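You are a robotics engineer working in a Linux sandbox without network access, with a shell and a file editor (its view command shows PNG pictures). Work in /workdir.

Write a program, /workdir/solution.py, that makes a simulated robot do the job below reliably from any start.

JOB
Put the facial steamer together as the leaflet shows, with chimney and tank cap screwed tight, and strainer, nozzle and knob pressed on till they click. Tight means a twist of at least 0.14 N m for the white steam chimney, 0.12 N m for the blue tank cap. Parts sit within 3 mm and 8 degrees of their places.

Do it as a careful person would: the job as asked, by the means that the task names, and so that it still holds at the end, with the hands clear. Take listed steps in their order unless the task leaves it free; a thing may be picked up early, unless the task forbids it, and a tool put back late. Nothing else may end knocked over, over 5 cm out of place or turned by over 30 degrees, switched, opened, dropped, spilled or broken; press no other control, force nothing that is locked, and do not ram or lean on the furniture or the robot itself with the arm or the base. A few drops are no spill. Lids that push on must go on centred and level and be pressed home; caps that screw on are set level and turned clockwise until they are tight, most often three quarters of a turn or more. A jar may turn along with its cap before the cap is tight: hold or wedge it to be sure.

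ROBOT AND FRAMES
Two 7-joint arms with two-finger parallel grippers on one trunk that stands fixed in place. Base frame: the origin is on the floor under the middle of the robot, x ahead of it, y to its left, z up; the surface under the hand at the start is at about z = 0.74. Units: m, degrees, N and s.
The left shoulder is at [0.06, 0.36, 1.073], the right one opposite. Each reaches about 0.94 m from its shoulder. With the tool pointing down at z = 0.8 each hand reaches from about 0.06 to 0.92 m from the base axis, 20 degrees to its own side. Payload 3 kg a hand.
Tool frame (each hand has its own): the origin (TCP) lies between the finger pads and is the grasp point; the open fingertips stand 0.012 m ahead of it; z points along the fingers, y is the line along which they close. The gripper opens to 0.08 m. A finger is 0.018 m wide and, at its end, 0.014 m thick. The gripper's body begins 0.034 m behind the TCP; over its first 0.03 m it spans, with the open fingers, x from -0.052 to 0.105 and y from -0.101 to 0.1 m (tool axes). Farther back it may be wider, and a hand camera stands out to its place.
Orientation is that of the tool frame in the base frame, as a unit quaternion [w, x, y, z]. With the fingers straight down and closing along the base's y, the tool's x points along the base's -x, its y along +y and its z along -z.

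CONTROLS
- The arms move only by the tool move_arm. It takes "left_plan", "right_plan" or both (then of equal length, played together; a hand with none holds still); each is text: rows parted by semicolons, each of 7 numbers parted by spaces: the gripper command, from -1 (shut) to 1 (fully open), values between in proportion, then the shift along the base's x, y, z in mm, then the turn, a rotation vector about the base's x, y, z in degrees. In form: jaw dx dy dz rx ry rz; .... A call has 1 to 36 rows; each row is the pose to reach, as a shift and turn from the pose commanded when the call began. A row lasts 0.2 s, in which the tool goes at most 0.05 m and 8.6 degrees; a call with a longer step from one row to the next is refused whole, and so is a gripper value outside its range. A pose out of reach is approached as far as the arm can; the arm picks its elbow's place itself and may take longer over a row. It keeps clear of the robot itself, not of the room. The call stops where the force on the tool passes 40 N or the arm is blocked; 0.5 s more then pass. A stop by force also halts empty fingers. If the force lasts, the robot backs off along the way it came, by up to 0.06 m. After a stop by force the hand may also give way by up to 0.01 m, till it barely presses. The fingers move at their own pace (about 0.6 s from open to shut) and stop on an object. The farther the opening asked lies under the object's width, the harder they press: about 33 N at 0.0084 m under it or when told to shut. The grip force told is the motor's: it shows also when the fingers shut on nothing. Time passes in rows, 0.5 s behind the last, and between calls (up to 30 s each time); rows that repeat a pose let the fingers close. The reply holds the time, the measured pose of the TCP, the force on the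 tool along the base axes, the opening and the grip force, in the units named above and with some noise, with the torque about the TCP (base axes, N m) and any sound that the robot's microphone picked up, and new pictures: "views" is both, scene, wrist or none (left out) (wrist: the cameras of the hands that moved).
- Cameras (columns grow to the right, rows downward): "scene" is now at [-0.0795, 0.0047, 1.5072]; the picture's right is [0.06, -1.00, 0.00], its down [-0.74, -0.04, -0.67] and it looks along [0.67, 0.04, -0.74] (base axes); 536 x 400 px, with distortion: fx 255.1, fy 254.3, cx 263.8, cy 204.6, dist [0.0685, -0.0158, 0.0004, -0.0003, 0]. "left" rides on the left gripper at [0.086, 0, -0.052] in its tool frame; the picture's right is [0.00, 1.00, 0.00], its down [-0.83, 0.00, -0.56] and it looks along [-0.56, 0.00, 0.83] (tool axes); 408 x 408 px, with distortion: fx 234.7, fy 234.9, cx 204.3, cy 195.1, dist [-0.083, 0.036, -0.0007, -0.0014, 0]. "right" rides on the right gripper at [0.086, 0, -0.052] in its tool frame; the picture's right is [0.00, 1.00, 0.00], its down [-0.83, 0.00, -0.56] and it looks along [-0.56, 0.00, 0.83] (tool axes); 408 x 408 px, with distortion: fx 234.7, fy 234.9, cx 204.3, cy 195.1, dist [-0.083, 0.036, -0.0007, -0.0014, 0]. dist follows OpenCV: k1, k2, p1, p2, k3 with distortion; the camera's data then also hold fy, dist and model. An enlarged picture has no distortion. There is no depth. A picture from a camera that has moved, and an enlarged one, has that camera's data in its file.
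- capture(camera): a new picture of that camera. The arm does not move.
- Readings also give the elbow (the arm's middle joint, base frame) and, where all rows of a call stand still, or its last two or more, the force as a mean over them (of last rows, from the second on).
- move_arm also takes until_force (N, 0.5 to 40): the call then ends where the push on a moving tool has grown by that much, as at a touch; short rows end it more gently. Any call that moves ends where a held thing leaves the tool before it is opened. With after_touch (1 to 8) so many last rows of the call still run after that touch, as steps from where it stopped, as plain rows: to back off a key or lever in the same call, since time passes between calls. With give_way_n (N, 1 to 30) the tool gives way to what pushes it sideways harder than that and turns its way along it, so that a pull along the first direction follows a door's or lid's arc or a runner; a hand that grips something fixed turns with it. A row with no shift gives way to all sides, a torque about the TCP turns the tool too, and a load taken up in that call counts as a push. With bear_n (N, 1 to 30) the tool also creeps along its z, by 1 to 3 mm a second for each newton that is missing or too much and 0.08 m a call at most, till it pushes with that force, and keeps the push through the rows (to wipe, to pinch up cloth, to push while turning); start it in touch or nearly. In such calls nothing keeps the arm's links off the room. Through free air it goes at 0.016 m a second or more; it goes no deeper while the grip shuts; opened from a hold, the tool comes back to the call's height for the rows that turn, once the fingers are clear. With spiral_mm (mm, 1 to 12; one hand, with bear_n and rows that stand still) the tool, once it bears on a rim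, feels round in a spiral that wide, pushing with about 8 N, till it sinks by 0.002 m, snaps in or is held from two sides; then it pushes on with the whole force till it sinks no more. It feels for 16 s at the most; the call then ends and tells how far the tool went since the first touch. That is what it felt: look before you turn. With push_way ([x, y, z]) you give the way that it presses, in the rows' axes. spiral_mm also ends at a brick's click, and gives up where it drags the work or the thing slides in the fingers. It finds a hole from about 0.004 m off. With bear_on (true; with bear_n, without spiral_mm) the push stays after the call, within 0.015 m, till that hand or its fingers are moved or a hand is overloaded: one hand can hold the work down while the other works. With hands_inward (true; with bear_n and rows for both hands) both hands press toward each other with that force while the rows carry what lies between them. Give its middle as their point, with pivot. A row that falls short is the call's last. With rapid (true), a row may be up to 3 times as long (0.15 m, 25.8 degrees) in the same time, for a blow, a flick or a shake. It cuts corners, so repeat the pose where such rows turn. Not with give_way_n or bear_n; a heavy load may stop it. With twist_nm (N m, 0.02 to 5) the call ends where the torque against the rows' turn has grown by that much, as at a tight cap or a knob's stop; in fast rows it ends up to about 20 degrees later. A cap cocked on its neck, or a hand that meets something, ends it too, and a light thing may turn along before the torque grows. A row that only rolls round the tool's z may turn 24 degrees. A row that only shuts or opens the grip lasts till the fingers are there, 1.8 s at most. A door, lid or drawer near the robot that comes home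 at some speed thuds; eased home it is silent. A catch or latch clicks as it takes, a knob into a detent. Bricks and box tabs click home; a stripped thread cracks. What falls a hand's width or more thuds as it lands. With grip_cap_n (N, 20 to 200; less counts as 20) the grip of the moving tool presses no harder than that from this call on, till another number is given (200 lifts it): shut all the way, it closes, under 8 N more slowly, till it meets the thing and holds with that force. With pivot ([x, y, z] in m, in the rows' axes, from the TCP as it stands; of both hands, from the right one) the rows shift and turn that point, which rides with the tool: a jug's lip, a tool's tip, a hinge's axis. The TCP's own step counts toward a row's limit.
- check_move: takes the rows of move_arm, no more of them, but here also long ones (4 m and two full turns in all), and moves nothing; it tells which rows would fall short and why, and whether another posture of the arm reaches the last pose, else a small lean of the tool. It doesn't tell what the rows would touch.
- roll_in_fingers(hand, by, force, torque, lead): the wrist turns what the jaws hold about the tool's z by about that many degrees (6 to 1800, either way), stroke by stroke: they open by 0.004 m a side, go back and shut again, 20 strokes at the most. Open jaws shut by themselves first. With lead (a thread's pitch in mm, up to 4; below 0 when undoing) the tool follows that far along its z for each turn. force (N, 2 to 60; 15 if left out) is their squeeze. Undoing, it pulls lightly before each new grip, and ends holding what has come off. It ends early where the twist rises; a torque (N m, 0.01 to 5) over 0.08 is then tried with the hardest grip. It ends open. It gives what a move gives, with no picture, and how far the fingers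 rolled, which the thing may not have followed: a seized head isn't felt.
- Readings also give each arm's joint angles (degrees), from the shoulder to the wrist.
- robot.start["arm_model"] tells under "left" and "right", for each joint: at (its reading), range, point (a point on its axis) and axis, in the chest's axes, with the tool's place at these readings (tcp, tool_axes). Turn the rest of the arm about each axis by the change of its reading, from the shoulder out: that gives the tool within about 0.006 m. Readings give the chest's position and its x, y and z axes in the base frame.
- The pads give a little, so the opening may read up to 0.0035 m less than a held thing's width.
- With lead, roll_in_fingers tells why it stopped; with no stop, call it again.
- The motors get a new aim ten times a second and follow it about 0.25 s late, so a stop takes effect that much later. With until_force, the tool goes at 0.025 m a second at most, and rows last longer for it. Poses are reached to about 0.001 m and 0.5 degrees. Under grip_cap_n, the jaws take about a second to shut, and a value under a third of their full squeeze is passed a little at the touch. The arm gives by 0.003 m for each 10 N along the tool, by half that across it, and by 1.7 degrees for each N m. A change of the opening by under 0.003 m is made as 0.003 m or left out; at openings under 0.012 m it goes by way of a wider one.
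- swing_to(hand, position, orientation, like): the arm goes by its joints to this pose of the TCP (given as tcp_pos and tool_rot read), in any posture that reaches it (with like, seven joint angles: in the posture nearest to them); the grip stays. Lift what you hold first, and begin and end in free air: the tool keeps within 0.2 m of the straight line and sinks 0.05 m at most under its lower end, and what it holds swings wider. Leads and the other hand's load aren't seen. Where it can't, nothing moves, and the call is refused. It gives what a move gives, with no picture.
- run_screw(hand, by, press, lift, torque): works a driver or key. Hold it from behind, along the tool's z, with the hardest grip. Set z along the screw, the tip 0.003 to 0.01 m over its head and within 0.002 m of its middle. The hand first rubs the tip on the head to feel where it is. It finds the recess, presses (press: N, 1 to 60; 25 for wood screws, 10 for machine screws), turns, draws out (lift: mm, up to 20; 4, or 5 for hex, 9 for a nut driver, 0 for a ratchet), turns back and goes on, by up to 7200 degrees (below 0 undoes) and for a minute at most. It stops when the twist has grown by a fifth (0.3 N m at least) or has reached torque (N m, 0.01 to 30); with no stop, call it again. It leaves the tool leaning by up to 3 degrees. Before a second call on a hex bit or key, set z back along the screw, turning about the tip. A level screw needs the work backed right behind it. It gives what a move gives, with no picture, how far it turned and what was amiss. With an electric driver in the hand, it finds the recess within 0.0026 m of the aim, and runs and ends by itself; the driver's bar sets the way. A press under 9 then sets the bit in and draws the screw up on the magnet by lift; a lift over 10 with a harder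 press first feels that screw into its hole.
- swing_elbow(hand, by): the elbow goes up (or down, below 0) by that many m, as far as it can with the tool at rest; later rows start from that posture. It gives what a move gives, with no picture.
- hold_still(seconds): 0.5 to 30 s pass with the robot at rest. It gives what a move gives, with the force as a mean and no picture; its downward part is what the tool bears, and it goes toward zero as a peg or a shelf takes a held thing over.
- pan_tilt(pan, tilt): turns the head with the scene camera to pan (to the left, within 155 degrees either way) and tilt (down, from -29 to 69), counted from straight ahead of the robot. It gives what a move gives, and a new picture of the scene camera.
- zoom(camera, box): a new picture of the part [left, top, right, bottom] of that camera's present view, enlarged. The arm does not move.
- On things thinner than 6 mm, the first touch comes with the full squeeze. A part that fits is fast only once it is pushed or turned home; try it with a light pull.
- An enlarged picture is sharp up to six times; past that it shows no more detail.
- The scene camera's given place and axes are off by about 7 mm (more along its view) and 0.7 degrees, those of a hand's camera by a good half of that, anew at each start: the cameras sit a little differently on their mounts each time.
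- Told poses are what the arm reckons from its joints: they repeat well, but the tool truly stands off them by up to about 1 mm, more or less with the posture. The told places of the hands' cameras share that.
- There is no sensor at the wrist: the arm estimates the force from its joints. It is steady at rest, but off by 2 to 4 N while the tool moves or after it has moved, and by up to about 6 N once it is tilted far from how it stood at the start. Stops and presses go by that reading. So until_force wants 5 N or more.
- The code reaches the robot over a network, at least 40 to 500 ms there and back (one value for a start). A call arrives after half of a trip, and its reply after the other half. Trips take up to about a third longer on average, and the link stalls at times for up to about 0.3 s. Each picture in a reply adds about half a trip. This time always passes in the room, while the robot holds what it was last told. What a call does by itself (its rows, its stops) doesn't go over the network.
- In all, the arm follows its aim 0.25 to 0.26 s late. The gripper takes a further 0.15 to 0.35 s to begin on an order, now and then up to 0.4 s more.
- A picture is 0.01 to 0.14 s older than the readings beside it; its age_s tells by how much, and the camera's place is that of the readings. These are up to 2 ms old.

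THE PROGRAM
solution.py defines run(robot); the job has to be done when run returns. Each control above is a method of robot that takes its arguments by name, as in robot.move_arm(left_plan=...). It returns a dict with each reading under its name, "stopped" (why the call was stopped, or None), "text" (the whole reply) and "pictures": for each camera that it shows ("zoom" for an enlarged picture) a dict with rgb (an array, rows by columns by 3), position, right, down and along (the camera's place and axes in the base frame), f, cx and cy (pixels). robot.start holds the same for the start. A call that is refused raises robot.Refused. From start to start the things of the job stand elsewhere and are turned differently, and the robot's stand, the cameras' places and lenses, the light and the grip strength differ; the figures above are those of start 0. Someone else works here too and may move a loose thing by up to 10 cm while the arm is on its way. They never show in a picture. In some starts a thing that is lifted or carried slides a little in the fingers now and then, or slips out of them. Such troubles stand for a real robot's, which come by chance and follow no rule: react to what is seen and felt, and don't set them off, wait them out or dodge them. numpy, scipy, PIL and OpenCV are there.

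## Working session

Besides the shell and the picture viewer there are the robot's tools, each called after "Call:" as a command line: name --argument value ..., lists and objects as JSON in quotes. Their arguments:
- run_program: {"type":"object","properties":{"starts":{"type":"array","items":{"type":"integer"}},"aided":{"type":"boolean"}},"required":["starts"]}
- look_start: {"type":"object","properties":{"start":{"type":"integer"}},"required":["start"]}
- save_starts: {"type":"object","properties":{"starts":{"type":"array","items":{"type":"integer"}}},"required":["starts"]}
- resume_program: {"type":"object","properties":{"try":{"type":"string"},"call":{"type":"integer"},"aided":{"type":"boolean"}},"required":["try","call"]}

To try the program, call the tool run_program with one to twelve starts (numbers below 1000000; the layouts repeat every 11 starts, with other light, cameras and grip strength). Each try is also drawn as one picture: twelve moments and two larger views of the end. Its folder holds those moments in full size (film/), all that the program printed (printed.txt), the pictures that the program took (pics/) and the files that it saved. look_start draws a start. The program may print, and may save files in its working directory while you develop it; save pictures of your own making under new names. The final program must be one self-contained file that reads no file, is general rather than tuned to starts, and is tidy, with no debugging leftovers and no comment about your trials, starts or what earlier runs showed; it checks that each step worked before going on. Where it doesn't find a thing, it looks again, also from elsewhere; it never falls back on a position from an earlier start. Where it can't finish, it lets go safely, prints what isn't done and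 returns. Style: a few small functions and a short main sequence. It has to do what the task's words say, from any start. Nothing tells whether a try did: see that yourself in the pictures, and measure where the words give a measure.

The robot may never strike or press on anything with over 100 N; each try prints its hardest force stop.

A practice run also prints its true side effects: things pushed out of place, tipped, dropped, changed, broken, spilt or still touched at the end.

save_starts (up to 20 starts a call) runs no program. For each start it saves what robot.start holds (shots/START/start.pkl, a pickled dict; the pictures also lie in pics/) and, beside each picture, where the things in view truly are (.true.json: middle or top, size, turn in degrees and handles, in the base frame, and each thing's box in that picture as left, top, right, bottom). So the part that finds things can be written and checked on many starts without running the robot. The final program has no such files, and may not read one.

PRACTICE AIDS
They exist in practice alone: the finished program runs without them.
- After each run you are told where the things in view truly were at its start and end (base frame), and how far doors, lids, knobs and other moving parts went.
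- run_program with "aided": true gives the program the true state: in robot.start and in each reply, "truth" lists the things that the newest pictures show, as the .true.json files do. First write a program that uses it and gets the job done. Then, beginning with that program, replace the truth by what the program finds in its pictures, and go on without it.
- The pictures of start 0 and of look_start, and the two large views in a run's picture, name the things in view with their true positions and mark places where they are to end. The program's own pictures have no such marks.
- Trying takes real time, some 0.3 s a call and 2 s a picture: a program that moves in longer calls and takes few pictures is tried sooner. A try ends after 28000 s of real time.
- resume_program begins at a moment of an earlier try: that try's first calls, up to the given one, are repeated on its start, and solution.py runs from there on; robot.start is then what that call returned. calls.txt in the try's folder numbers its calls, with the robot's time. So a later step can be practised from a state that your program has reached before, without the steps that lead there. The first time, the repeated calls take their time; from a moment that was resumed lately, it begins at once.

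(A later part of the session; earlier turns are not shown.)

View /workdir/pics/m.png

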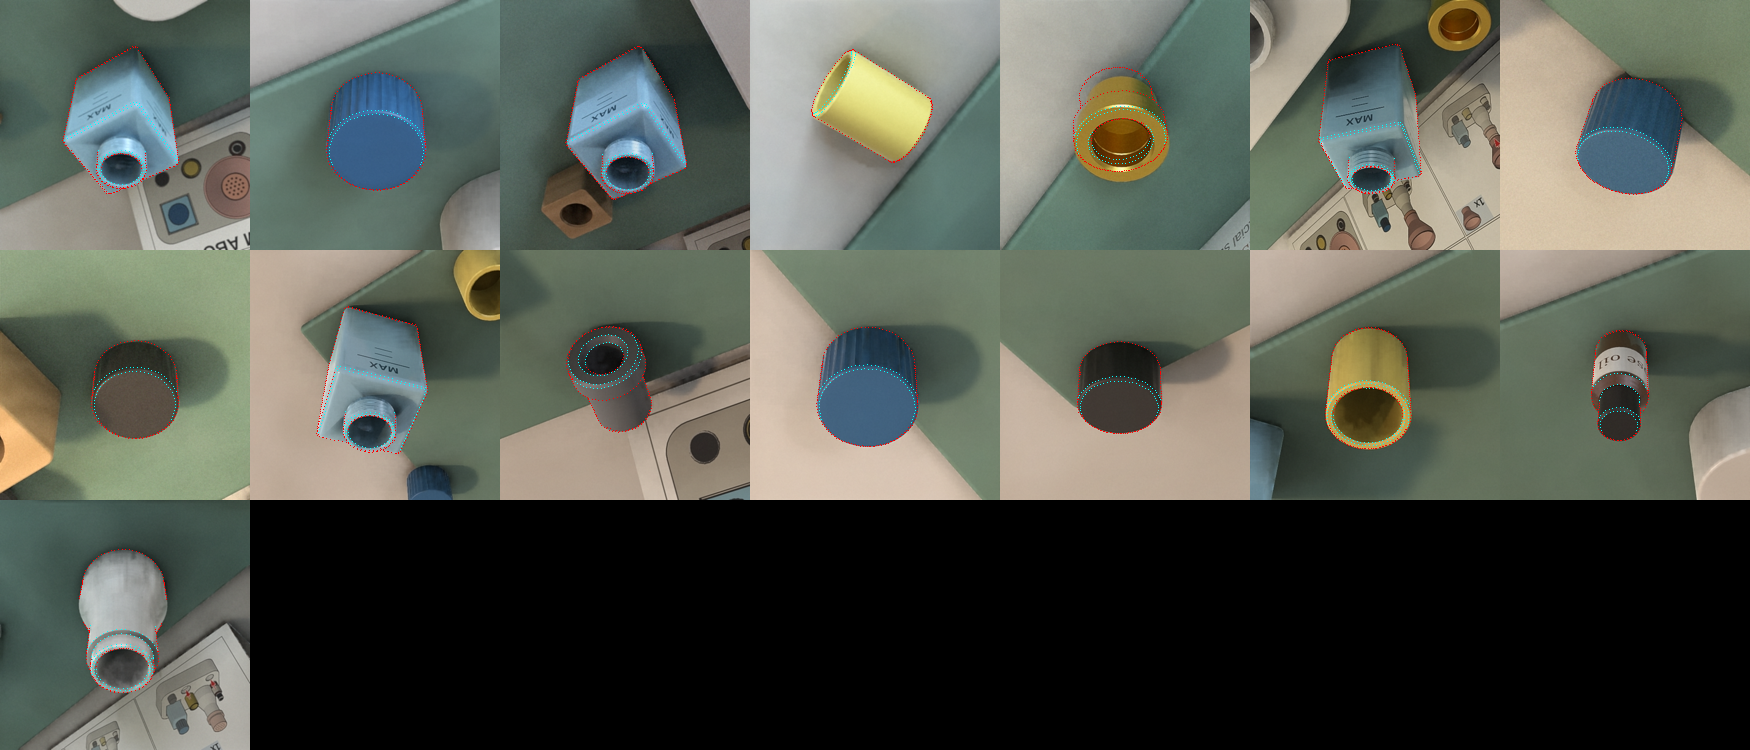

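```bash
cd /workdir && ls -la . src dev && wc -l src/*.py
```

```text
.:
total 76
drwxr-xr-x  9 agent agent  4096 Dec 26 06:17 .
drwxr-xr-x 22 root  root   4096 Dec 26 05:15 ..
drwxr-xr-x  2 agent agent  4096 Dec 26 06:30 __pycache__
-rwxr-xr-x  1 agent agent    98 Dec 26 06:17 build.sh
drwxr-xr-x  2 agent agent  4096 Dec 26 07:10 dev
-rw-r--r--  1 agent agent  2840 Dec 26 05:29 lib0.py
-rw-r--r--  1 agent agent   686 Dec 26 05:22 mont.py
drwxr-xr-x  2 agent agent  4096 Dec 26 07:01 pics
drwxr-xr-x 24 agent agent  4096 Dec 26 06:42 runs
drwxr-xr-x 13 agent agent  4096 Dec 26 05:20 shots
-rw-r--r--  1 agent agent 22088 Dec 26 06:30 solution.py
drwxr-xr-x  2 agent agent  4096 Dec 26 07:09 src
drwxr-xr-x  3 agent agent  4096 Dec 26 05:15 start0

dev:
total 132
drwxr-xr-x 2 agent agent  4096 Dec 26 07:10 .
drwxr-xr-x 9 agent agent  4096 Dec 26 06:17 ..
-rw-r--r-- 1 agent agent  8226 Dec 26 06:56 b1.pkl
-rw-r--r-- 1 agent agent  1556 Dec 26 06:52 b1.py
-rw-r--r-- 1 agent agent  3764 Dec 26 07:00 b2.py
-rw-r--r-- 1 agent agent   908 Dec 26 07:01 b2a.txt
-rw-r--r-- 1 agent agent  2939 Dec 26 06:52 bundle.py
-rw-r--r-- 1 agent agent  7536 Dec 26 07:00 cal.pkl
-rw-r--r-- 1 agent agent   457 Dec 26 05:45 cal0.pkl
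-rw-r--r-- 1 agent agent  1009 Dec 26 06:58 cal2.py
-rw-r--r-- 1 agent agent   995 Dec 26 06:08 common.py
-rw-r--r-- 1 agent agent   924 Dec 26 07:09 data.py
-rw-r--r-- 1 agent agent  5356 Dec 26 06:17 exp1.py
-rw-r--r-- 1 agent agent  1296 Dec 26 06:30 exp2.py
-rw-r--r-- 1 agent agent  3479 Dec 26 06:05 feat.py
-rw-r--r-- 1 agent agent  4055 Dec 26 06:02 fitbase.py
-rw-r--r-- 1 agent agent  1693 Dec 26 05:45 geo0.py
-rw-r--r-- 1 agent agent   543 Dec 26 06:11 lay.py
-rw-r--r-- 1 agent agent 25378 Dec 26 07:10 poses.pkl
-rw-r--r-- 1 agent agent  1479 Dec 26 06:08 shapes0.py
-rw-r--r-- 1 agent agent   406 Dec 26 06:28 show.py
-rw-r--r-- 1 agent agent   884 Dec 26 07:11 t.py
-rw-r--r-- 1 agent agent  1579 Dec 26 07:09 truth.py

src:
total 52
drwxr-xr-x 2 agent agent  4096 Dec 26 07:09 .
drwxr-xr-x 9 agent agent  4096 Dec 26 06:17 ..
-rw-r--r-- 1 agent agent 10585 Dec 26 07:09 a_geometry.py
-rw-r--r-- 1 agent agent  5820 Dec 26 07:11 b_models.py
-rw-r--r-- 1 agent agent  5120 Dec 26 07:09 c_vision.py
-rw-r--r-- 1 agent agent  5672 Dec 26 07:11 c_w_search.py
-rw-r--r-- 1 agent agent  6513 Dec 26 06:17 d_arm.py
  233 src/a_geometry.py
   86 src/b_models.py
   95 src/c_vision.py
  103 src/c_w_search.py
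  115 src/d_arm.py
  632 total
```

```bash
cd /workdir && cat src/a_geometry.py src/b_models.py
```

```text
"""Assembles the facial steamer in the order of its leaflet.

Every part is found by matching its outline in the hand cameras' pictures, picked with a grasp that
is planned clear of its neighbours, stood up or handed over where needed, and fitted by feel.
Lengths are in mm, angles in degrees, poses are 4x4 matrices.
"""
from dataclasses import dataclass
from functools import cached_property, lru_cache

import cv2
import numpy as np
from scipy.spatial.transform import Rotation


# ---------------------------------------------------------------- poses

inverse = np.linalg.inv


def frame(rotation, place=(0, 0, 0)):
    pose = np.eye(4)
    pose[:3, :3], pose[:3, 3] = rotation, place
    return pose


def shift(x, y, z):
    return frame(np.eye(3), (x, y, z))


def turn(x=0, y=0, z=0):
    return frame(cv2.Rodrigues(np.radians([x, y, z], dtype=float))[0])


def nudge(step):
    """The pose for three shifts and a rotation vector."""
    return shift(*step[:3]) @ turn(*step[3:6])


def spins(angles):
    """A stack of turns about z."""
    return np.array([turn(z=angle) for angle in angles])


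def grid(*steps):
    """Every point with one coordinate from each of the sequences."""
    return np.stack(np.meshgrid(*steps, indexing="ij"), -1).reshape(-1, len(steps))


def carry(pose, points):
    """Points taken through a pose, or through each of a stack of poses."""
    return points @ np.swapaxes(pose[..., :3, :3], -1, -2) + pose[..., None, :3, 3]


def length(vectors):
    return np.sqrt(np.einsum("...i,...i", vectors, vectors))


def unit(vectors):
    return vectors / (length(vectors)[..., None] + 1e-9)


def tilt_of(pose):
    """Angle between a pose's z axis and the vertical."""
    return np.degrees(np.arccos(np.clip(pose[..., 2, 2], -1, 1)))


def bearing(vector):
    return np.degrees(np.arctan2(vector[1], vector[0]))


def between(here, there, pace, turning):
    """Poses along the straight line to another, no farther apart than the pace and the turning."""
    way = (there - here)[:3, 3]
    twist = Rotation.from_matrix(here[:3, :3].T @ there[:3, :3]).as_rotvec(degrees=True)
    count = int(max(length(way) / pace, length(twist) / turning)) + 1
    return [shift(*way * share) @ here @ turn(*twist * share) for share in np.arange(1, count + 1) / count]


DOWN = turn(y=180)


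# ---------------------------------------------------------------- shapes

class Piece:
    """A profile of (radius, height) points swept round a rectangle, or round a point."""

    def __init__(self, profile, at=(0, 0, 0), core=(0, 0), hollow=False):
        self.profile = np.array(profile, float)
        self.at, self.core, self.hollow = np.array(at, float), np.array(core, float), hollow

    @cached_property
    def field(self):
        """A table of signed distances from the profile, with its origin and its cell size."""
        low, high = self.profile.min(0) - 12, self.profile.max(0) + 12
        cell = max(high - low) / 240
        radii, heights = (np.arange(a, b, cell) for a, b in zip(low, high))
        spots = grid(radii, heights)
        outline = np.where(self.profile * (1, 0) + (0, 1) == 0, -1e3, self.profile)
        gap, inside = np.inf, False
        for a, b in zip(outline, np.roll(outline, -1, 0)):
            along = np.clip((spots - a) @ (b - a) / ((b - a) @ (b - a) + 1e-9), 0, 1)
            gap = np.minimum(gap, length(spots - a - along[:, None] * (b - a)))
            if a[1] != b[1]:
                crossing = a[0] + (spots[:, 1] - a[1]) * (b[0] - a[0]) / (b[1] - a[1])
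                inside ^= ((a[1] > spots[:, 1]) != (b[1] > spots[:, 1])) & (spots[:, 0] < crossing)
        return np.where(inside, -gap, gap).astype(np.float32).reshape(len(radii), -1), low, cell

    def distance(self, points):
        table, low, cell = self.field
        x, y = (np.maximum(abs(points[..., i] - self.at[i]) - self.core[i], 0) for i in (0, 1))
        row, column = (np.sqrt(x * x + y * y) - low[0]) / cell, (points[..., 2] - self.at[2] - low[1]) / cell
        i, j = np.minimum(row, len(table) - 1), np.clip(column, 0, table.shape[1] - 1)
        return table[(i + .5).astype(int), (j + .5).astype(int)] + cell * np.maximum(row - i, abs(column - j))

    def skin(self, spacing):
        """Points all over the surface."""
        def steps(a, b):
            return np.linspace(a, b, int(np.ceil(np.max(np.abs(b - a)) / spacing)) + 1)
        outline = np.unique(np.vstack([steps(*pair) for pair in zip(self.profile, self.profile[1:])]), axis=0)
        faces = grid(*(steps(-half, half) for half in self.core), self.profile[self.profile[:, 0] == 0, 1])
        return np.vstack([faces + self.at] + [self.loop(r, z, spacing)[0] for r, z in outline if r > 0])

    def loop(self, radius, height, spacing):
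        """Points and directions along the line that one profile point sweeps."""
        count = 4 * int(np.ceil(np.pi * radius / 2 / spacing))
        angle = (np.arange(count) + .5) * 2 * np.pi / count
        outward = np.c_[np.cos(angle), np.sin(angle)]
        places, normals = [np.sign(outward) * self.core + radius * outward], [outward]
        for normal in np.array([(1, 0), (0, 1), (-1, 0), (0, -1)]):
            half = self.core @ abs(normal[::-1])
            steps = np.arange(spacing / 2 - half, half, spacing)[:, None]
            places.append(normal * (self.core + radius) + steps * normal[::-1])
            normals.append(normal + 0 * steps)
        places, normals = np.vstack(places), np.vstack(normals)
        level = np.zeros(len(places))
        return np.c_[places, level + height] + self.at, np.c_[-normals[:, 1], normals[:, 0], level]

    def limbs(self, eye, spacing):
        """Points and directions along the lines where the curved walls turn away from the eye."""
        corners = {(x * self.core[0], y * self.core[1]) for x in (-1, 1) for y in (-1, 1)}
        for (r0, z0), (r1, z1) in zip(self.profile, self.profile[1:]):
            if z1 - z0 < max(2, spacing / 2) or self.hollow:
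                continue
            for corner in corners:
                seen = eye - self.at - (*corner, 0)
                cosine = (r0 + (r1 - r0) / (z1 - z0) * (seen[2] - z0)) / (np.hypot(*seen[:2]) + 1e-9)
                for side in (-1, 1) if abs(cosine) < 1 else ():
                    angle = np.arctan2(seen[1], seen[0]) + side * np.arccos(cosine)
                    outward = np.array([np.cos(angle), np.sin(angle)])
                    if min(outward * corner) >= 0:
                        a, b = np.r_[corner + r0 * outward, z0], np.r_[corner + r1 * outward, z1]
                        count = int(np.ceil(length(b - a) / spacing))
                        steps = (np.arange(count)[:, None] + .5) / count
                        yield a + steps * (b - a) + self.at, unit(b - a) + 0 * steps

    def edges(self, eye, spacing):
        sides = unit(np.diff(self.profile, axis=0, prepend=self.profile[-1:], append=self.profile[:1]))
        sharp = (sides[:-1] * sides[1:]).sum(1) < .9
        loops = [self.loop(r, z, spacing) for r, z in self.profile[sharp] if r > 0]
        return loops + list(self.limbs(eye, spacing))


class Solid:
    """Pieces joined, with the hollow ones cut out."""

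    def __init__(self, *pieces):
        self.pieces = pieces
        full = [p for p in pieces if not p.hollow]
        self.low = np.min([p.at + np.r_[-p.core - p.profile[:, 0].max(), p.profile[:, 1].min()] for p in full], 0)
        self.high = np.max([p.at + np.r_[p.core + p.profile[:, 0].max(), p.profile[:, 1].max()] for p in full], 0)
        self.middle, self.reach = (self.low + self.high) / 2, length(self.high - self.low) / 2
        self.round = not any(piece.core.any() for piece in pieces)

    def distance(self, points):
        gap = np.inf
        for piece in self.pieces:
            gap = np.maximum(gap, -piece.distance(points)) if piece.hollow else np.minimum(gap, piece.distance(points))
        return gap

    def hides(self, points, eye, margin=-.3):
        """For each point, whether this solid stands between it and the eye."""
        way = unit(eye - points)
        faces = (np.array([self.low - 2, self.high + 2])[:, None] - points) / (way + 1e-9)
        enter, leave = np.maximum(faces.min(0).max(1), .8), faces.max(0).min(1)
        hidden = enter < leave
        if hidden.any():
            steps = np.arange(0, (leave - enter)[hidden].max(), 1.6)
            rays = points[hidden, None] + (enter[hidden, None] + steps)[..., None] * way[hidden, None]
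            hidden[hidden] = self.distance(rays).min(1) < margin
        return hidden

    def edges(self, eye, spacing, within=None):
        """Points, directions and weights along the edges that the eye sees; outlines weigh most."""
        points, ways = map(np.vstack, zip(*(line for piece in self.pieces for line in piece.edges(eye, spacing))))
        seen = (abs(self.distance(points)) < .6) & (within(points) if within else True)
        seen[seen] = ~self.hides(points[seen], eye)
        points, ways = points[seen], ways[seen]
        outline = self.distance(points + 2.5 * unit(points - eye)) > -.25
        return points, ways, np.where(outline, 1, .4)

    @lru_cache(64)
    def skin(self, spacing):
        return np.vstack([piece.skin(spacing) for piece in self.pieces if not piece.hollow])

    @lru_cache(2000)
    def sketch(self, polar, azimuth):
        """A few edge points, their directions and a few face points, as seen from that direction."""
        eye = self.middle + (turn(z=azimuth) @ turn(y=polar))[:3, 2] * 12 * self.reach
        points, ways, weights = self.edges(eye, self.reach / 8)
        chosen = np.searchsorted(np.cumsum(weights), (np.arange(40) + .5) / 40 * weights.sum())
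        faces = self.skin(self.reach / 4)
        faces = faces[~self.hides(faces, eye, .2)]
        inner = self.middle + .85 * (faces[np.linspace(0, len(faces) - 1, 16).astype(int)] - self.middle)
        return points[chosen], ways[chosen], inner


def box(x, y, z, corner=.5):
    """A block that spans the given ranges."""
    core = (x[1] - x[0]) / 2 - corner, (y[1] - y[0]) / 2 - corner
    return Piece([(0, z[0]), (corner, z[0]), (corner, z[1]), (0, z[1])], (np.mean(x), np.mean(y), 0), core)


def post(x, y, radius, top):
    return Piece([(0, -2), (radius, -2), (radius, top), (0, top)], (x, y, 0))


def pocket(x, y, radius, floor, top=-1.1, core=0):
    profile = [(0, floor), (radius, floor), (radius, top), (radius + 3, top + 2), (0, top + 2)]
    return Piece(profile, (x, y, 0), (core, core), hollow=True)


def turned(*profile):
    return Solid(Piece(profile))


# ---------------------------------------------------------------- the steamer

# The base's frame lies in the middle of its top, x away from its label. Its faces are drawn at the foot
# of their chamfers, as that is where the edges show.
WELL, SQUARE, PIN, BIG_POCKET, SMALL_POCKET = (16, 47), (26, -58), (-43, -68), (-41, -12), (-43, 73)
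BASE = Solid(Piece([(0, -45), (28, -45), (28, -1.1), (0, -1.1)], core=(41.9, 76.9)),
             post(*WELL, 27.2, 11.3), post(*PIN, 3, 8), pocket(*WELL, 22.6, -23, top=11.3),
             pocket(*SQUARE, 1, -18.3, core=24.5), pocket(*BIG_POCKET, 16.6, -13), pocket(*SMALL_POCKET, 12.5, -12))

# The board's frame is that of the base as it first stands.
TABLE_LEVEL = -53
BOARD = Solid(box((-145, 165), (-390, 390), (TABLE_LEVEL, -45), corner=2))
BLOCK = Solid(box((58, 98), (-270, -230), (-45, -11), corner=2), pocket(78, -250, 11.5, -40, top=-11.5))
LEAFLET = Solid(box((0, 2), (-210, 210), (0, 280)))
LEAFLET_PLACE = shift(178, 0, TABLE_LEVEL) @ turn(y=19)


@dataclass(eq=False)
class Part:
    """A loose part, drawn with its foot at the origin and its axis along z."""
    name: str
    solid: Solid
    colour: tuple       # logarithms of red / green, blue / green and brightness, against white
    seat: tuple         # where its foot belongs in the base's frame
    holds: tuple        # where the pads may close: height, width and distance from the axis
    guide: float = 0    # how far above its seat it is guided well enough to be let go
    lying: float = 90   # its tilt when it lies on its side
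    fastening: str = ""
    twist: float = 0    # N m at which it is tight
    reversible: bool = False
    pose = None
    placed = False


def make_parts():
    """The parts in the order of the leaflet."""
    tank = Solid(Piece([(0, 0), (2, 0), (3, 1), (3, 72.2), (2, 73.2), (0, 73.2)], core=(22, 22)),
                 Piece([(11, 72), (13.5, 72), (13.5, 88.4), (12.9, 89), (12, 89), (11, 88)]))
    return [
        Part("steel boiler cup", turned((0, 0), (21, 0), (22, 1), (22, 48.4), (19, 48.4), (19, 3.5), (0, 3.5)),
             (-.04, .04, -.7), (*WELL, -25), ((44, 44, 0), (34, 44, 0)), guide=20),
        Part("blue scale filter", turned((0, 0), (16.8, 0), (17.8, 1), (17.8, 30), (7, 30), (7, 61.3), (6, 62.3), (0, 62.3)),
             (-.42, .36, -.8), (*WELL, -21.5), ((53, 14, 0),), guide=15),
        Part("orange seal ring", turned((22.6, .6), (26.8, .6), (26.8, 7.3), (22.6, 7.3)),
             (.49, -.45, -.7), (*WELL, 12), ((8.5, 4.2, 24.7),), guide=10, lying=0, reversible=True),
        Part("white steam chimney", turned((27.4, 0), (31, 0), (31, 29), (21, 55), (21, 85.2), (18, 85.2), (18, 94.4),
                                           (17.2, 95.2), (15.7, 95.2), (14.7, 94.2), (14.7, 55), (27.4, 28)),
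             (0, 0, 0), (*WELL, .5), ((73, 42, 0),), lying=100, fastening="screw", twist=.14),
        Part("gold aroma basket", turned((0, 0), (13.4, 0), (14.4, 1), (14.4, 18), (17.6, 18), (17.6, 26.1), (16.7, 27),
                                         (12.2, 27), (11, 25.8), (11, 3), (0, 3)),
             (.22, -.9, -1), (*WELL, 77.5), ((24.5, 35.2, 0), (22, 35.2, 0)), guide=10, lying=79),
        Part("red aroma stone", turned((0, 0), (8.2, 0), (10.2, 2), (10.2, 32.5), (8.2, 34.5), (0, 34.5)),
             (.46, -.11, -.6), (*WELL, 80.5), ((30, 20.4, 0), (25, 20.4, 0)), guide=15, reversible=True),
        Part("pink steam nozzle", turned((18.4, 0), (26, 0), (26, 10), (21.8, 10), (21.8, 35.3), (20.8, 36.3), (0, 36.3),
                                         (0, 33), (18.4, 33)),
             (.29, -.14, -.5), (*WELL, 86), ((25, 43.6, 0),), lying=99, fastening="click"),
        Part("blue water tank", tank, (-.23, .13, -.2), (*SQUARE, -20.3), ((63, 50, 0),)),
        Part("grey tank strainer", turned((0, 0), (9.8, 0), (10.8, 1), (10.8, 26), (13.5, 26), (13.5, 33.3), (12.5, 34.3),
                                          (8.9, 34.3), (6.9, 32.3), (6.9, 3), (0, 3)),
             (-.04, .06, -.55), (*SQUARE, 42.7), ((32.5, 27, 0), (29.5, 27, 0)), guide=12, lying=84, fastening="click"),
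        Part("blue tank cap", turned((14.4, 0), (18, 0), (18, 26.2), (17, 27.2), (0, 27.2), (0, 24), (14.4, 24)),
             (-.47, .33, -.65), (*SQUARE, 56), ((18, 36, 0),), fastening="screw", twist=.12),
        Part("black steam knob", turned((3.4, 0), (14, 0), (14, 16.4), (13, 17.4), (0, 17.4), (0, 10), (3.4, 10)),
             (0, 0, -1.1), (*PIN, 0), ((10, 28, 0), (13, 28, 0)), fastening="click"),
        Part("yellow measuring cup", turned((0, 0), (15, 0), (16, 1), (16, 39.7), (15.2, 40.5), (13.7, 40.5), (12.9, 39.7),
                                            (12.9, 3), (0, 3)),
             (.05, -.52, -.35), (*BIG_POCKET, -14), ((31, 32, 0),), guide=5),
        Part("rose oil vial", turned((0, 0), (11, 0), (12, 1), (12, 37), (8.4, 39.8), (8.4, 55.3), (7.4, 56.3), (0, 56.3)),
             (.03, -.03, -1.05), (*SMALL_POCKET, -14), ((50, 16.8, 0),), guide=5),
        Part("flared face hood", turned((22.6, 0), (25.6, 0), (25.6, 22), (52, 66), (52, 82), (48.9, 82), (48.9, 67), (22.6, 23)),
             (.27, -.04, -.55), (*WELL, 96), ((75, 3.1, 50.5), (10, 51.2, 0)), guide=10, lying=68),
    ]


# ---------------------------------------------------------------- the gripper, in the tool's frame

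FINGER = Solid(box((-9, 9), (0, 14), (-5.5, 12)), box((-10, 10), (5, 21), (-14, -5.5)), box((-11, 11), (10, 27), (-34, -14)))
PALM = Solid(box((-21, 21), (-102, 102), (-100, -34), corner=8))
FITTINGS = Solid(box((-52, -20), (-17, 17), (-100, -45)), box((62, 106), (-18, 18), (-90, -35)),
                 box((20, 62), (-18, 18), (-100, -45)), Piece([(0, -290), (50, -290), (50, -100), (33, -75)]))


def finger_places(opening):
    return [turn(z=side) @ shift(0, opening / 2, 0) for side in (0, 180)]
```

```bash
cd /workdir && cat src/c_vision.py src/c_w_search.py src/d_arm.py
```

```text
# ---------------------------------------------------------------- fitting outlines to pictures

CAMERA_DROP = 1.5  # heights seen agree with heights felt when the cameras are taken to hang this much lower


class View:
    """A picture, with the pose of its camera and the things that may hide others in it."""

    def __init__(self, picture, mount_error=np.eye(4), screens=(), white=0):
        self.rgb, self.focal = picture["rgb"], picture["f"]
        self.centre = np.array([picture["cx"], picture["cy"]])
        axes = np.c_[picture["right"], picture["down"], picture["along"]]
        self.told = frame(axes, np.array(picture["position"]) * 1000 - (0, 0, CAMERA_DROP))
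        self.camera, self.screens, self.white = self.told @ mount_error, list(screens), white

    @cached_property
    def edge_maps(self):
        return edge_maps(self)

    def smooth(self):
        return cv2.GaussianBlur(self.rgb.astype(np.float32), (0, 0), .8)

    def pixels(self, points, pose=np.eye(4)):
        """Where points of a thing at that pose show in the picture."""
        seen = carry(inverse(self.camera) @ pose, points)
        return seen[..., :2] / np.maximum(seen[..., 2:], 1) * self.focal + self.centre

    def shows(self, pixels, border=3):
        return ((pixels > border) & (pixels < np.array(self.rgb.shape[1::-1]) - 1 - border)).all(-1)

    def scale(self, place):
        """Pixels to a millimetre at that place."""
        return self.focal / max((place - self.camera[:3, 3]) @ self.camera[:3, 2], 1)

    def edges(self, solid, pose, others=()):
        """The solid's edge points that this picture shows, with their normals in it and weights."""
        eye = self.camera[:3, 3]
        spacing = max(6 / self.scale(carry(pose, solid.middle)[0]), solid.reach / 25)
        points, ways, weights = solid.edges(carry(inverse(pose), eye)[0], spacing,
                                            lambda points: self.shows(self.pixels(points, pose)))
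        pixels, seen = self.pixels(points, pose), np.ones(len(points), bool)
        for other, place in [*self.screens, *others]:
            back = inverse(place)
            seen[seen] = ~other.hides(carry(back @ pose, points[seen]), carry(back, eye)[0], .3)
        along = unit(self.pixels(points + .1 * ways, pose) - pixels)
        return points[seen], along[seen, ::-1] * (1, -1), weights[seen]


def steps_across(image, pixels, normals, reach):
    """Offsets and strengths (0 to 1) of the colour steps along each point's normal."""
    offsets = np.arange(-reach - 2, reach + 3)
    line = pixels[:, None] + offsets[:, None] * normals[:, None]
    spots = [(line + side * normals[:, None, ::-1] * (1, -1)).astype(np.float32) for side in (-2, 0, 2)]
    colour = sum(cv2.remap(image, spot, None, cv2.INTER_LINEAR, borderMode=cv2.BORDER_REPLICATE) for spot in spots) / 3
    step = length(colour[:, 2:] - colour[:, :-2])
    before, here, after = step[:, :-2], step[:, 1:-1], step[:, 2:]
    peak = (here >= before) & (here > after)
    exact = offsets[2:-2] + peak * .5 * (before - after) / np.minimum(before - 2 * here + after, -1e-6)
    faint = 3 + .03 * colour[:, 2:-2].mean(-1)
    return exact, peak * here ** 2 / (here ** 2 + faint ** 2)


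def fit(solid, views, pose_in, spread, blurs, others=()):
    """The parameters, about zero within their spread, that lay the solid's edges on the pictures'.

    pose_in(parameters, view) is the solid's pose; each blur is the slack (mm) of one round.
    Also returns the share of its edges that was found in the last round.
    """
    values, prior, share = np.zeros(len(spread)), np.diag(1 / np.square(spread, dtype=float)), 0
    images = [view.smooth() for view in views]
    for blur in blurs:
        sights = []
        for view, image in zip(views, images):
            pose = pose_in(values, view)
            points, normals, weights = view.edges(solid, pose, others)
            if len(points) > 5:
                pixels = view.pixels(points, pose)
                slack = max(blur * view.scale(carry(pose, solid.middle)[0]), .8)
                probes = np.array([pose_in(values + .01 * probe, view) for probe in np.eye(len(values))])
                slopes = ((view.pixels(points, probes) - pixels) * normals).sum(-1).T / .01
                sights.append((slopes, weights, slack, *steps_across(image, pixels, normals, int(3 * slack))))
        step = np.zeros(len(values))
        for _ in range(4):
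            matrix, pull, found, total = prior.copy(), -prior @ values, 0, 1e-9
            for slopes, weights, slack, offsets, strengths in sights:
                belief = strengths * np.exp(-.5 * ((offsets - (slopes @ step)[:, None]) / slack) ** 2)
                trust = weights / (belief.sum(1) + .25) / slack ** 2
                matrix += slopes.T @ (slopes * (trust * belief.sum(1))[:, None])
                pull += slopes.T @ (trust * (belief * offsets).sum(1))
                found, total = found + weights @ belief.max(1), total + weights.sum()
            step, share = np.linalg.solve(matrix, pull), found / total
        values += step
    return values, share


def settle(solid, pose, views, spread, blurs, others=()):
    """The pose near the given one that fits the pictures, and the share of edges found.

    The spread is that of the shifts along the base's axes and of the turns about the solid's own.
    """
    middle = shift(*solid.middle)

    def pose_in(values, _=None):
        return shift(*values[:3]) @ pose @ middle @ turn(*values[3:]) @ inverse(middle)
    values, share = fit(solid, views, pose_in, np.maximum(spread, 1e-3), blurs, others)
    return pose_in(values), share


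# ---------------------------------------------------------------- searching pictures

def sample(image, pixels):
    """The picture's values at these pixels, or at its rim for those beyond."""
    u, v = (np.clip(pixels[..., i] + .5, 0, image.shape[1 - i] - 1).astype(int) for i in (0, 1))
    return image[v, u]


def edge_maps(view):
    """For eight directions, how near each pixel is to an edge that runs that way."""
    image = view.smooth()
    across, down = (cv2.Sobel(image, cv2.CV_32F, *order, scale=.25) for order in ((1, 0), (0, 1)))
    xx, yy, xy = (across * across).sum(-1), (down * down).sum(-1), (across * down).sum(-1)
    strength, way = (xx + yy) / (xx + yy + (6 + .06 * image.mean(-1)) ** 2), np.arctan2(-2 * xy, yy - xx)
    maps = [cv2.GaussianBlur(cv2.dilate(strength * np.maximum(np.cos(way - step * np.pi / 4), 0) ** 2, np.ones((3, 3))),
                             (0, 0), 1.5) for step in range(8)]
    return (np.stack(maps, -1) * 255).astype(np.uint8)


def tints(rgb):
    """Logarithms of red / green, blue / green and brightness."""
    red, green, blue = np.moveaxis(np.log(rgb + np.float32(6)), -1, 0)
    return np.stack([red - green, blue - green, (red + green + blue) / 3], -1)


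def likeness(view, pixels, colour):
    """How much the picture has that colour at these pixels, from 0 to 1."""
    off, hue = tints(sample(view.rgb, pixels)) - view.white - colour, np.array(colour[:2])
    paler = off[..., :2] @ hue / (hue @ hue + .1)
    error = (length(off[..., :2] - paler[..., None] * hue) / .09) ** 2 + (paler / .25) ** 2 + (off[..., 2] / .45) ** 2
    return 1 / (1 + error / 2)


def rough_scores(view, solid, colour, poses):
    """How well the picture's edges and colours match the solid at each pose."""
    eye = unit(carry(inverse(poses), view.camera[:3, 3])[:, 0] - solid.middle)
    polar, azimuth = np.degrees(np.arccos(eye[:, 2])), bearing(eye.T)
    if solid.round:
        poses, azimuth = poses @ spins(range(360))[azimuth.astype(int)], 0 * azimuth
    keys, scores = (polar / 12).round() * 100 + (azimuth / 15).round() % 24, np.zeros((len(poses), 2))
    for key in np.unique(keys):
        group = poses[keys == key]
        points, ways, faces = solid.sketch(key // 100 * 12, key % 100 * 15)
        pixels = view.pixels(points, group)
        way = (bearing((view.pixels(points + ways, group) - pixels).T).T / 22.5).round().astype(int) % 8
        near = sample(view.edge_maps, pixels) / np.float32(255)
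        along, athwart = (np.take_along_axis(near, (way[..., None] + step) % 8, -1).mean((1, 2)) for step in (0, 4))
        scores[keys == key] = np.c_[along - .7 * athwart, likeness(view, view.pixels(faces, group), colour).mean(1)]
    return scores


def best_views(views, solid, place, count):
    """Those of the pictures that show all round a place, the most central first."""
    def margin(view):
        pixel = view.pixels(place[None])[0]
        return min(*pixel, *(view.rgb.shape[1::-1] - pixel)) - .6 * solid.reach * view.scale(place)
    return [view for view in sorted(views, key=margin, reverse=True)[:count] if margin(view) > 0]


def search(solid, colour, views, places, attitudes, keep):
    """The likeliest poses, well apart, of a solid that rests on one of the places in one of the attitudes."""
    centred = attitudes @ shift(*-solid.middle)
    centred[:, 2, 3] -= carry(centred, solid.skin(4))[..., 2].min(1)
    middles, radius = places + (0, 0, solid.high[:2].min()), solid.high[:2].min()
    promise, count, sights = np.zeros(len(places)), np.zeros(len(places)), []
    for view in views:
        pixels = view.pixels(middles)
        sights.append(view.shows(pixels, radius * view.scale(middles.mean(0))))
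        size = 2 * int(1.2 * radius * view.scale(middles[sights[-1]].mean(0))) + 1 if sights[-1].any() else 1
        busy = cv2.blur(view.edge_maps, (size, size)).reshape(*view.rgb.shape[:2], 4, 2).mean(-1)
        busy = np.sqrt(np.sort(sample(busy, pixels), -1)[:, :2].mean(-1))
        ring = np.array([(0, 0, 0), *carry(spins(range(0, 360, 60)), [.75 * radius, 0, 0])[:, 0]])
        tint = likeness(view, view.pixels(middles[sights[-1], None] + ring), colour).mean(1)
        promise[sights[-1]] += np.log(busy[sights[-1]] * tint + .01)
        count += sights[-1]
    chosen = np.argsort(np.where(count > 0, -promise / np.maximum(count, 1), np.inf))[:500]
    poses = np.array([shift(*place) for place in places[chosen]])[:, None] @ centred
    scores = np.zeros((*poses.shape[:2], 2))
    for view, sight in zip(views, sights):
        if sight[chosen].any():
            scores[sight[chosen]] += rough_scores(view, solid, colour, poses[sight[chosen]].reshape(-1, 4, 4)).reshape(-1, len(centred), 2)
    scores, poses = (scores / (count[chosen, None, None] + .2)).prod(-1).ravel(), poses.reshape(-1, 4, 4)
    middles, found = carry(poses, solid.middle)[:, 0], []
    for _ in range(keep):
        found.append((poses[scores.argmax()], scores.max()))
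        near = length(middles - middles[scores.argmax()]) < radius
        scores[near] *= np.where(poses[near, :3, 2] @ found[-1][0][:3, 2] > .8, 0, .85)
    return found


# ---------------------------------------------------------------- the arms

class Chain:
    """An arm's joints: where they put the tool, and which angles reach a pose."""

    EASY = np.array([0, 20, 0, 100, 0, 60, -45])

    def __init__(self, model, chest):
        self.zero, limits = np.array(model["at"]), np.array(model["range"])
        self.least, self.most = limits[:, 0] + (8, 8, 8, 32, 8, 8, 12), limits[:, 1] - (8, 8, 8, 8, 8, 8, 12)
        self.points = carry(chest, np.array(model["point"]) * 1000)
        self.axes = unit(np.array(model["axis"])) @ chest[:3, :3].T
        self.tool = chest @ frame(np.transpose(model["tool_axes"]), np.array(model["tcp"]) * 1000)

    def forward(self, joints):
        """For each row of angles: the tool's pose, and a point on and the direction of every joint's axis."""
        pose, points, axes = np.eye(4) + np.zeros((len(joints), 1, 1)), [], []
        for point, axis, angle in zip(self.points, self.axes, np.radians(joints - self.zero).T):
            points.append(pose[:, :3, :3] @ point + pose[:, :3, 3])
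            axes.append(pose[:, :3, :3] @ axis)
            twist = frame(np.cross(np.eye(3), axis), np.cross(point, axis)) - np.diag([0, 0, 0, 1])
            pose = pose @ (np.eye(4) + np.sin(angle)[:, None, None] * twist
                           + (1 - np.cos(angle))[:, None, None] * (twist @ twist))
        return pose @ self.tool, np.stack(points, 1), np.stack(axes, 1)

    def solve(self, poses, joints, rounds=25):
        """Angles near the given ones that reach each pose, and whether they do."""
        for left in range(rounds, -1, -1):
            tool, points, axes = self.forward(joints)
            twist = Rotation.from_matrix(poses[:, :3, :3] @ tool[:, :3, :3].swapaxes(1, 2)).as_rotvec()
            error = np.c_[(poses - tool)[:, :3, 3] / 300, twist]
            if not left:
                return joints, length(error) < .006
            slopes = np.concatenate([np.cross(axes, tool[:, None, :3, 3] - points) / 300, axes], 2)
            slopes *= np.where((joints <= self.least) | (joints >= self.most), .2 + .8 * (left % 2), 1)[..., None]
            ease = np.radians(self.EASY - joints) * (0, 0, .25, 0, .03, 0, 0) * (left > 5)
            error = error / np.maximum(length(error) / .7, 1)[:, None] - (ease[:, None] @ slopes)[:, 0]
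            step = slopes @ np.linalg.solve(slopes.swapaxes(1, 2) @ slopes + .002 * np.eye(6), error[..., None])
            joints = np.clip(joints + np.degrees(step[..., 0] + ease), self.least, self.most)

    def postures(self, poses):
        """Easy angles for each pose, and whether they reach it."""
        heading = bearing((poses[:, :3, 3] - self.points[0]).T)
        joints = self.EASY + np.outer(-heading, np.eye(7)[0])
        across = self.forward(joints)[0][:, :3, :2].swapaxes(1, 2) @ poses[:, :3, :2]
        joints[:, 6] -= bearing([across[:, 0, 0] + across[:, 1, 1], across[:, 1, 0] - across[:, 0, 1]])
        return self.solve(poses, np.clip(joints, self.least, self.most))


class Arm:
    """One arm with its gripper and its camera."""

    def __init__(self, robot, side):
        start = robot.start
        self.robot, self.side, self.picture = robot, side, start["pictures"][side]
        chest = frame(np.transpose(start["chest axes"]), np.array(start["chest position"]) * 1000)
        self.chain = Chain(start["arm_model"][side], chest)
        self.note(start)
        self.pose, self.opening = self.measured, 80
        self.mount, self.mount_error = inverse(self.pose) @ View(self.picture).told, np.eye(4)

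    def note(self, reply):
        def read(name):
            return np.array(reply[f"{self.side}_{name}"])
        self.measured = frame(Rotation.from_quat(np.roll(read("tool_rot"), -1)).as_matrix(), read("tcp_pos") * 1000)
        self.joints, self.width, self.squeeze = read("joint angles"), read("width") * 1000, read("grip_force")
        self.force, self.torque = read("force"), read("wrist_torque")
        self.stopped, self.text = reply.get("stopped"), reply.get("text", "")

    def control(self, name, **arguments):
        """Runs one of the robot's own routines with this hand."""
        self.note(getattr(self.robot, name)(hand=self.side, **arguments))
        self.pose = self.measured

    def swing(self, pose, joints):
        turning = np.roll(Rotation.from_matrix(pose[:3, :3]).as_quat(), 1)
        self.control("swing_to", position=(pose[:3, 3] / 1000).tolist(), orientation=turning.tolist(), like=joints.tolist())

    def play(self, rows, **options):
        """Takes the tool through poses, one to a row. False if it was stopped or fell short."""
        for first in range(0, len(rows), 36):
            batch = np.array(rows[first:first + 36])
            turns = Rotation.from_matrix(batch[:, :3, :3] @ self.pose[:3, :3].T).as_rotvec(degrees=True)
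            table = np.c_[np.full(len(batch), self.opening / 40 - 1), (batch - self.pose)[:, :3, 3], turns]
            plan = ";".join(" ".join(f"{value:.3f}" for value in row) for row in table)
            self.note(self.robot.move_arm(**{f"{self.side}_plan": plan}, **options))
            if self.stopped or "short" in self.text or "bear_n" in options:
                self.pose = self.measured
                return False
            self.pose = batch[-1]
        return True

    def move(self, *poses, pace=45, rest=1, **options):
        """Takes the tool along straight lines through the poses, at a pace in mm a row."""
        rows = []
        for here, there in zip((self.pose, *poses), poses):
            rows += between(here, there, pace, min(pace, 8))
        return self.play(rows + rows[-1:] * rest, **options)

    def grip(self, opening):
        self.opening = min(opening, 80)
        self.play([self.pose] * 2)

    def look(self, place, span):
        """An enlarged picture of that many mm round a place."""
        seen = carry(inverse(self.measured @ self.mount @ self.mount_error), place)[0]
        flat = seen[:2] / seen[2]
        bend = np.polyval([*self.picture["dist"][1::-1], 1], flat @ flat)
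        size = self.picture["rgb"].shape[0]
        half = np.clip(self.picture["f"] * span / seen[2], size / 6, size) / 2
        middle = np.clip(flat * bend * self.picture["f"] + (self.picture["cx"], self.picture["cy"]), half, size - half)
        reply = self.robot.zoom(camera=self.side, box=np.r_[middle - half, middle + half].round().astype(int).tolist())
        return View(reply["pictures"]["zoom"], self.mount_error)
```

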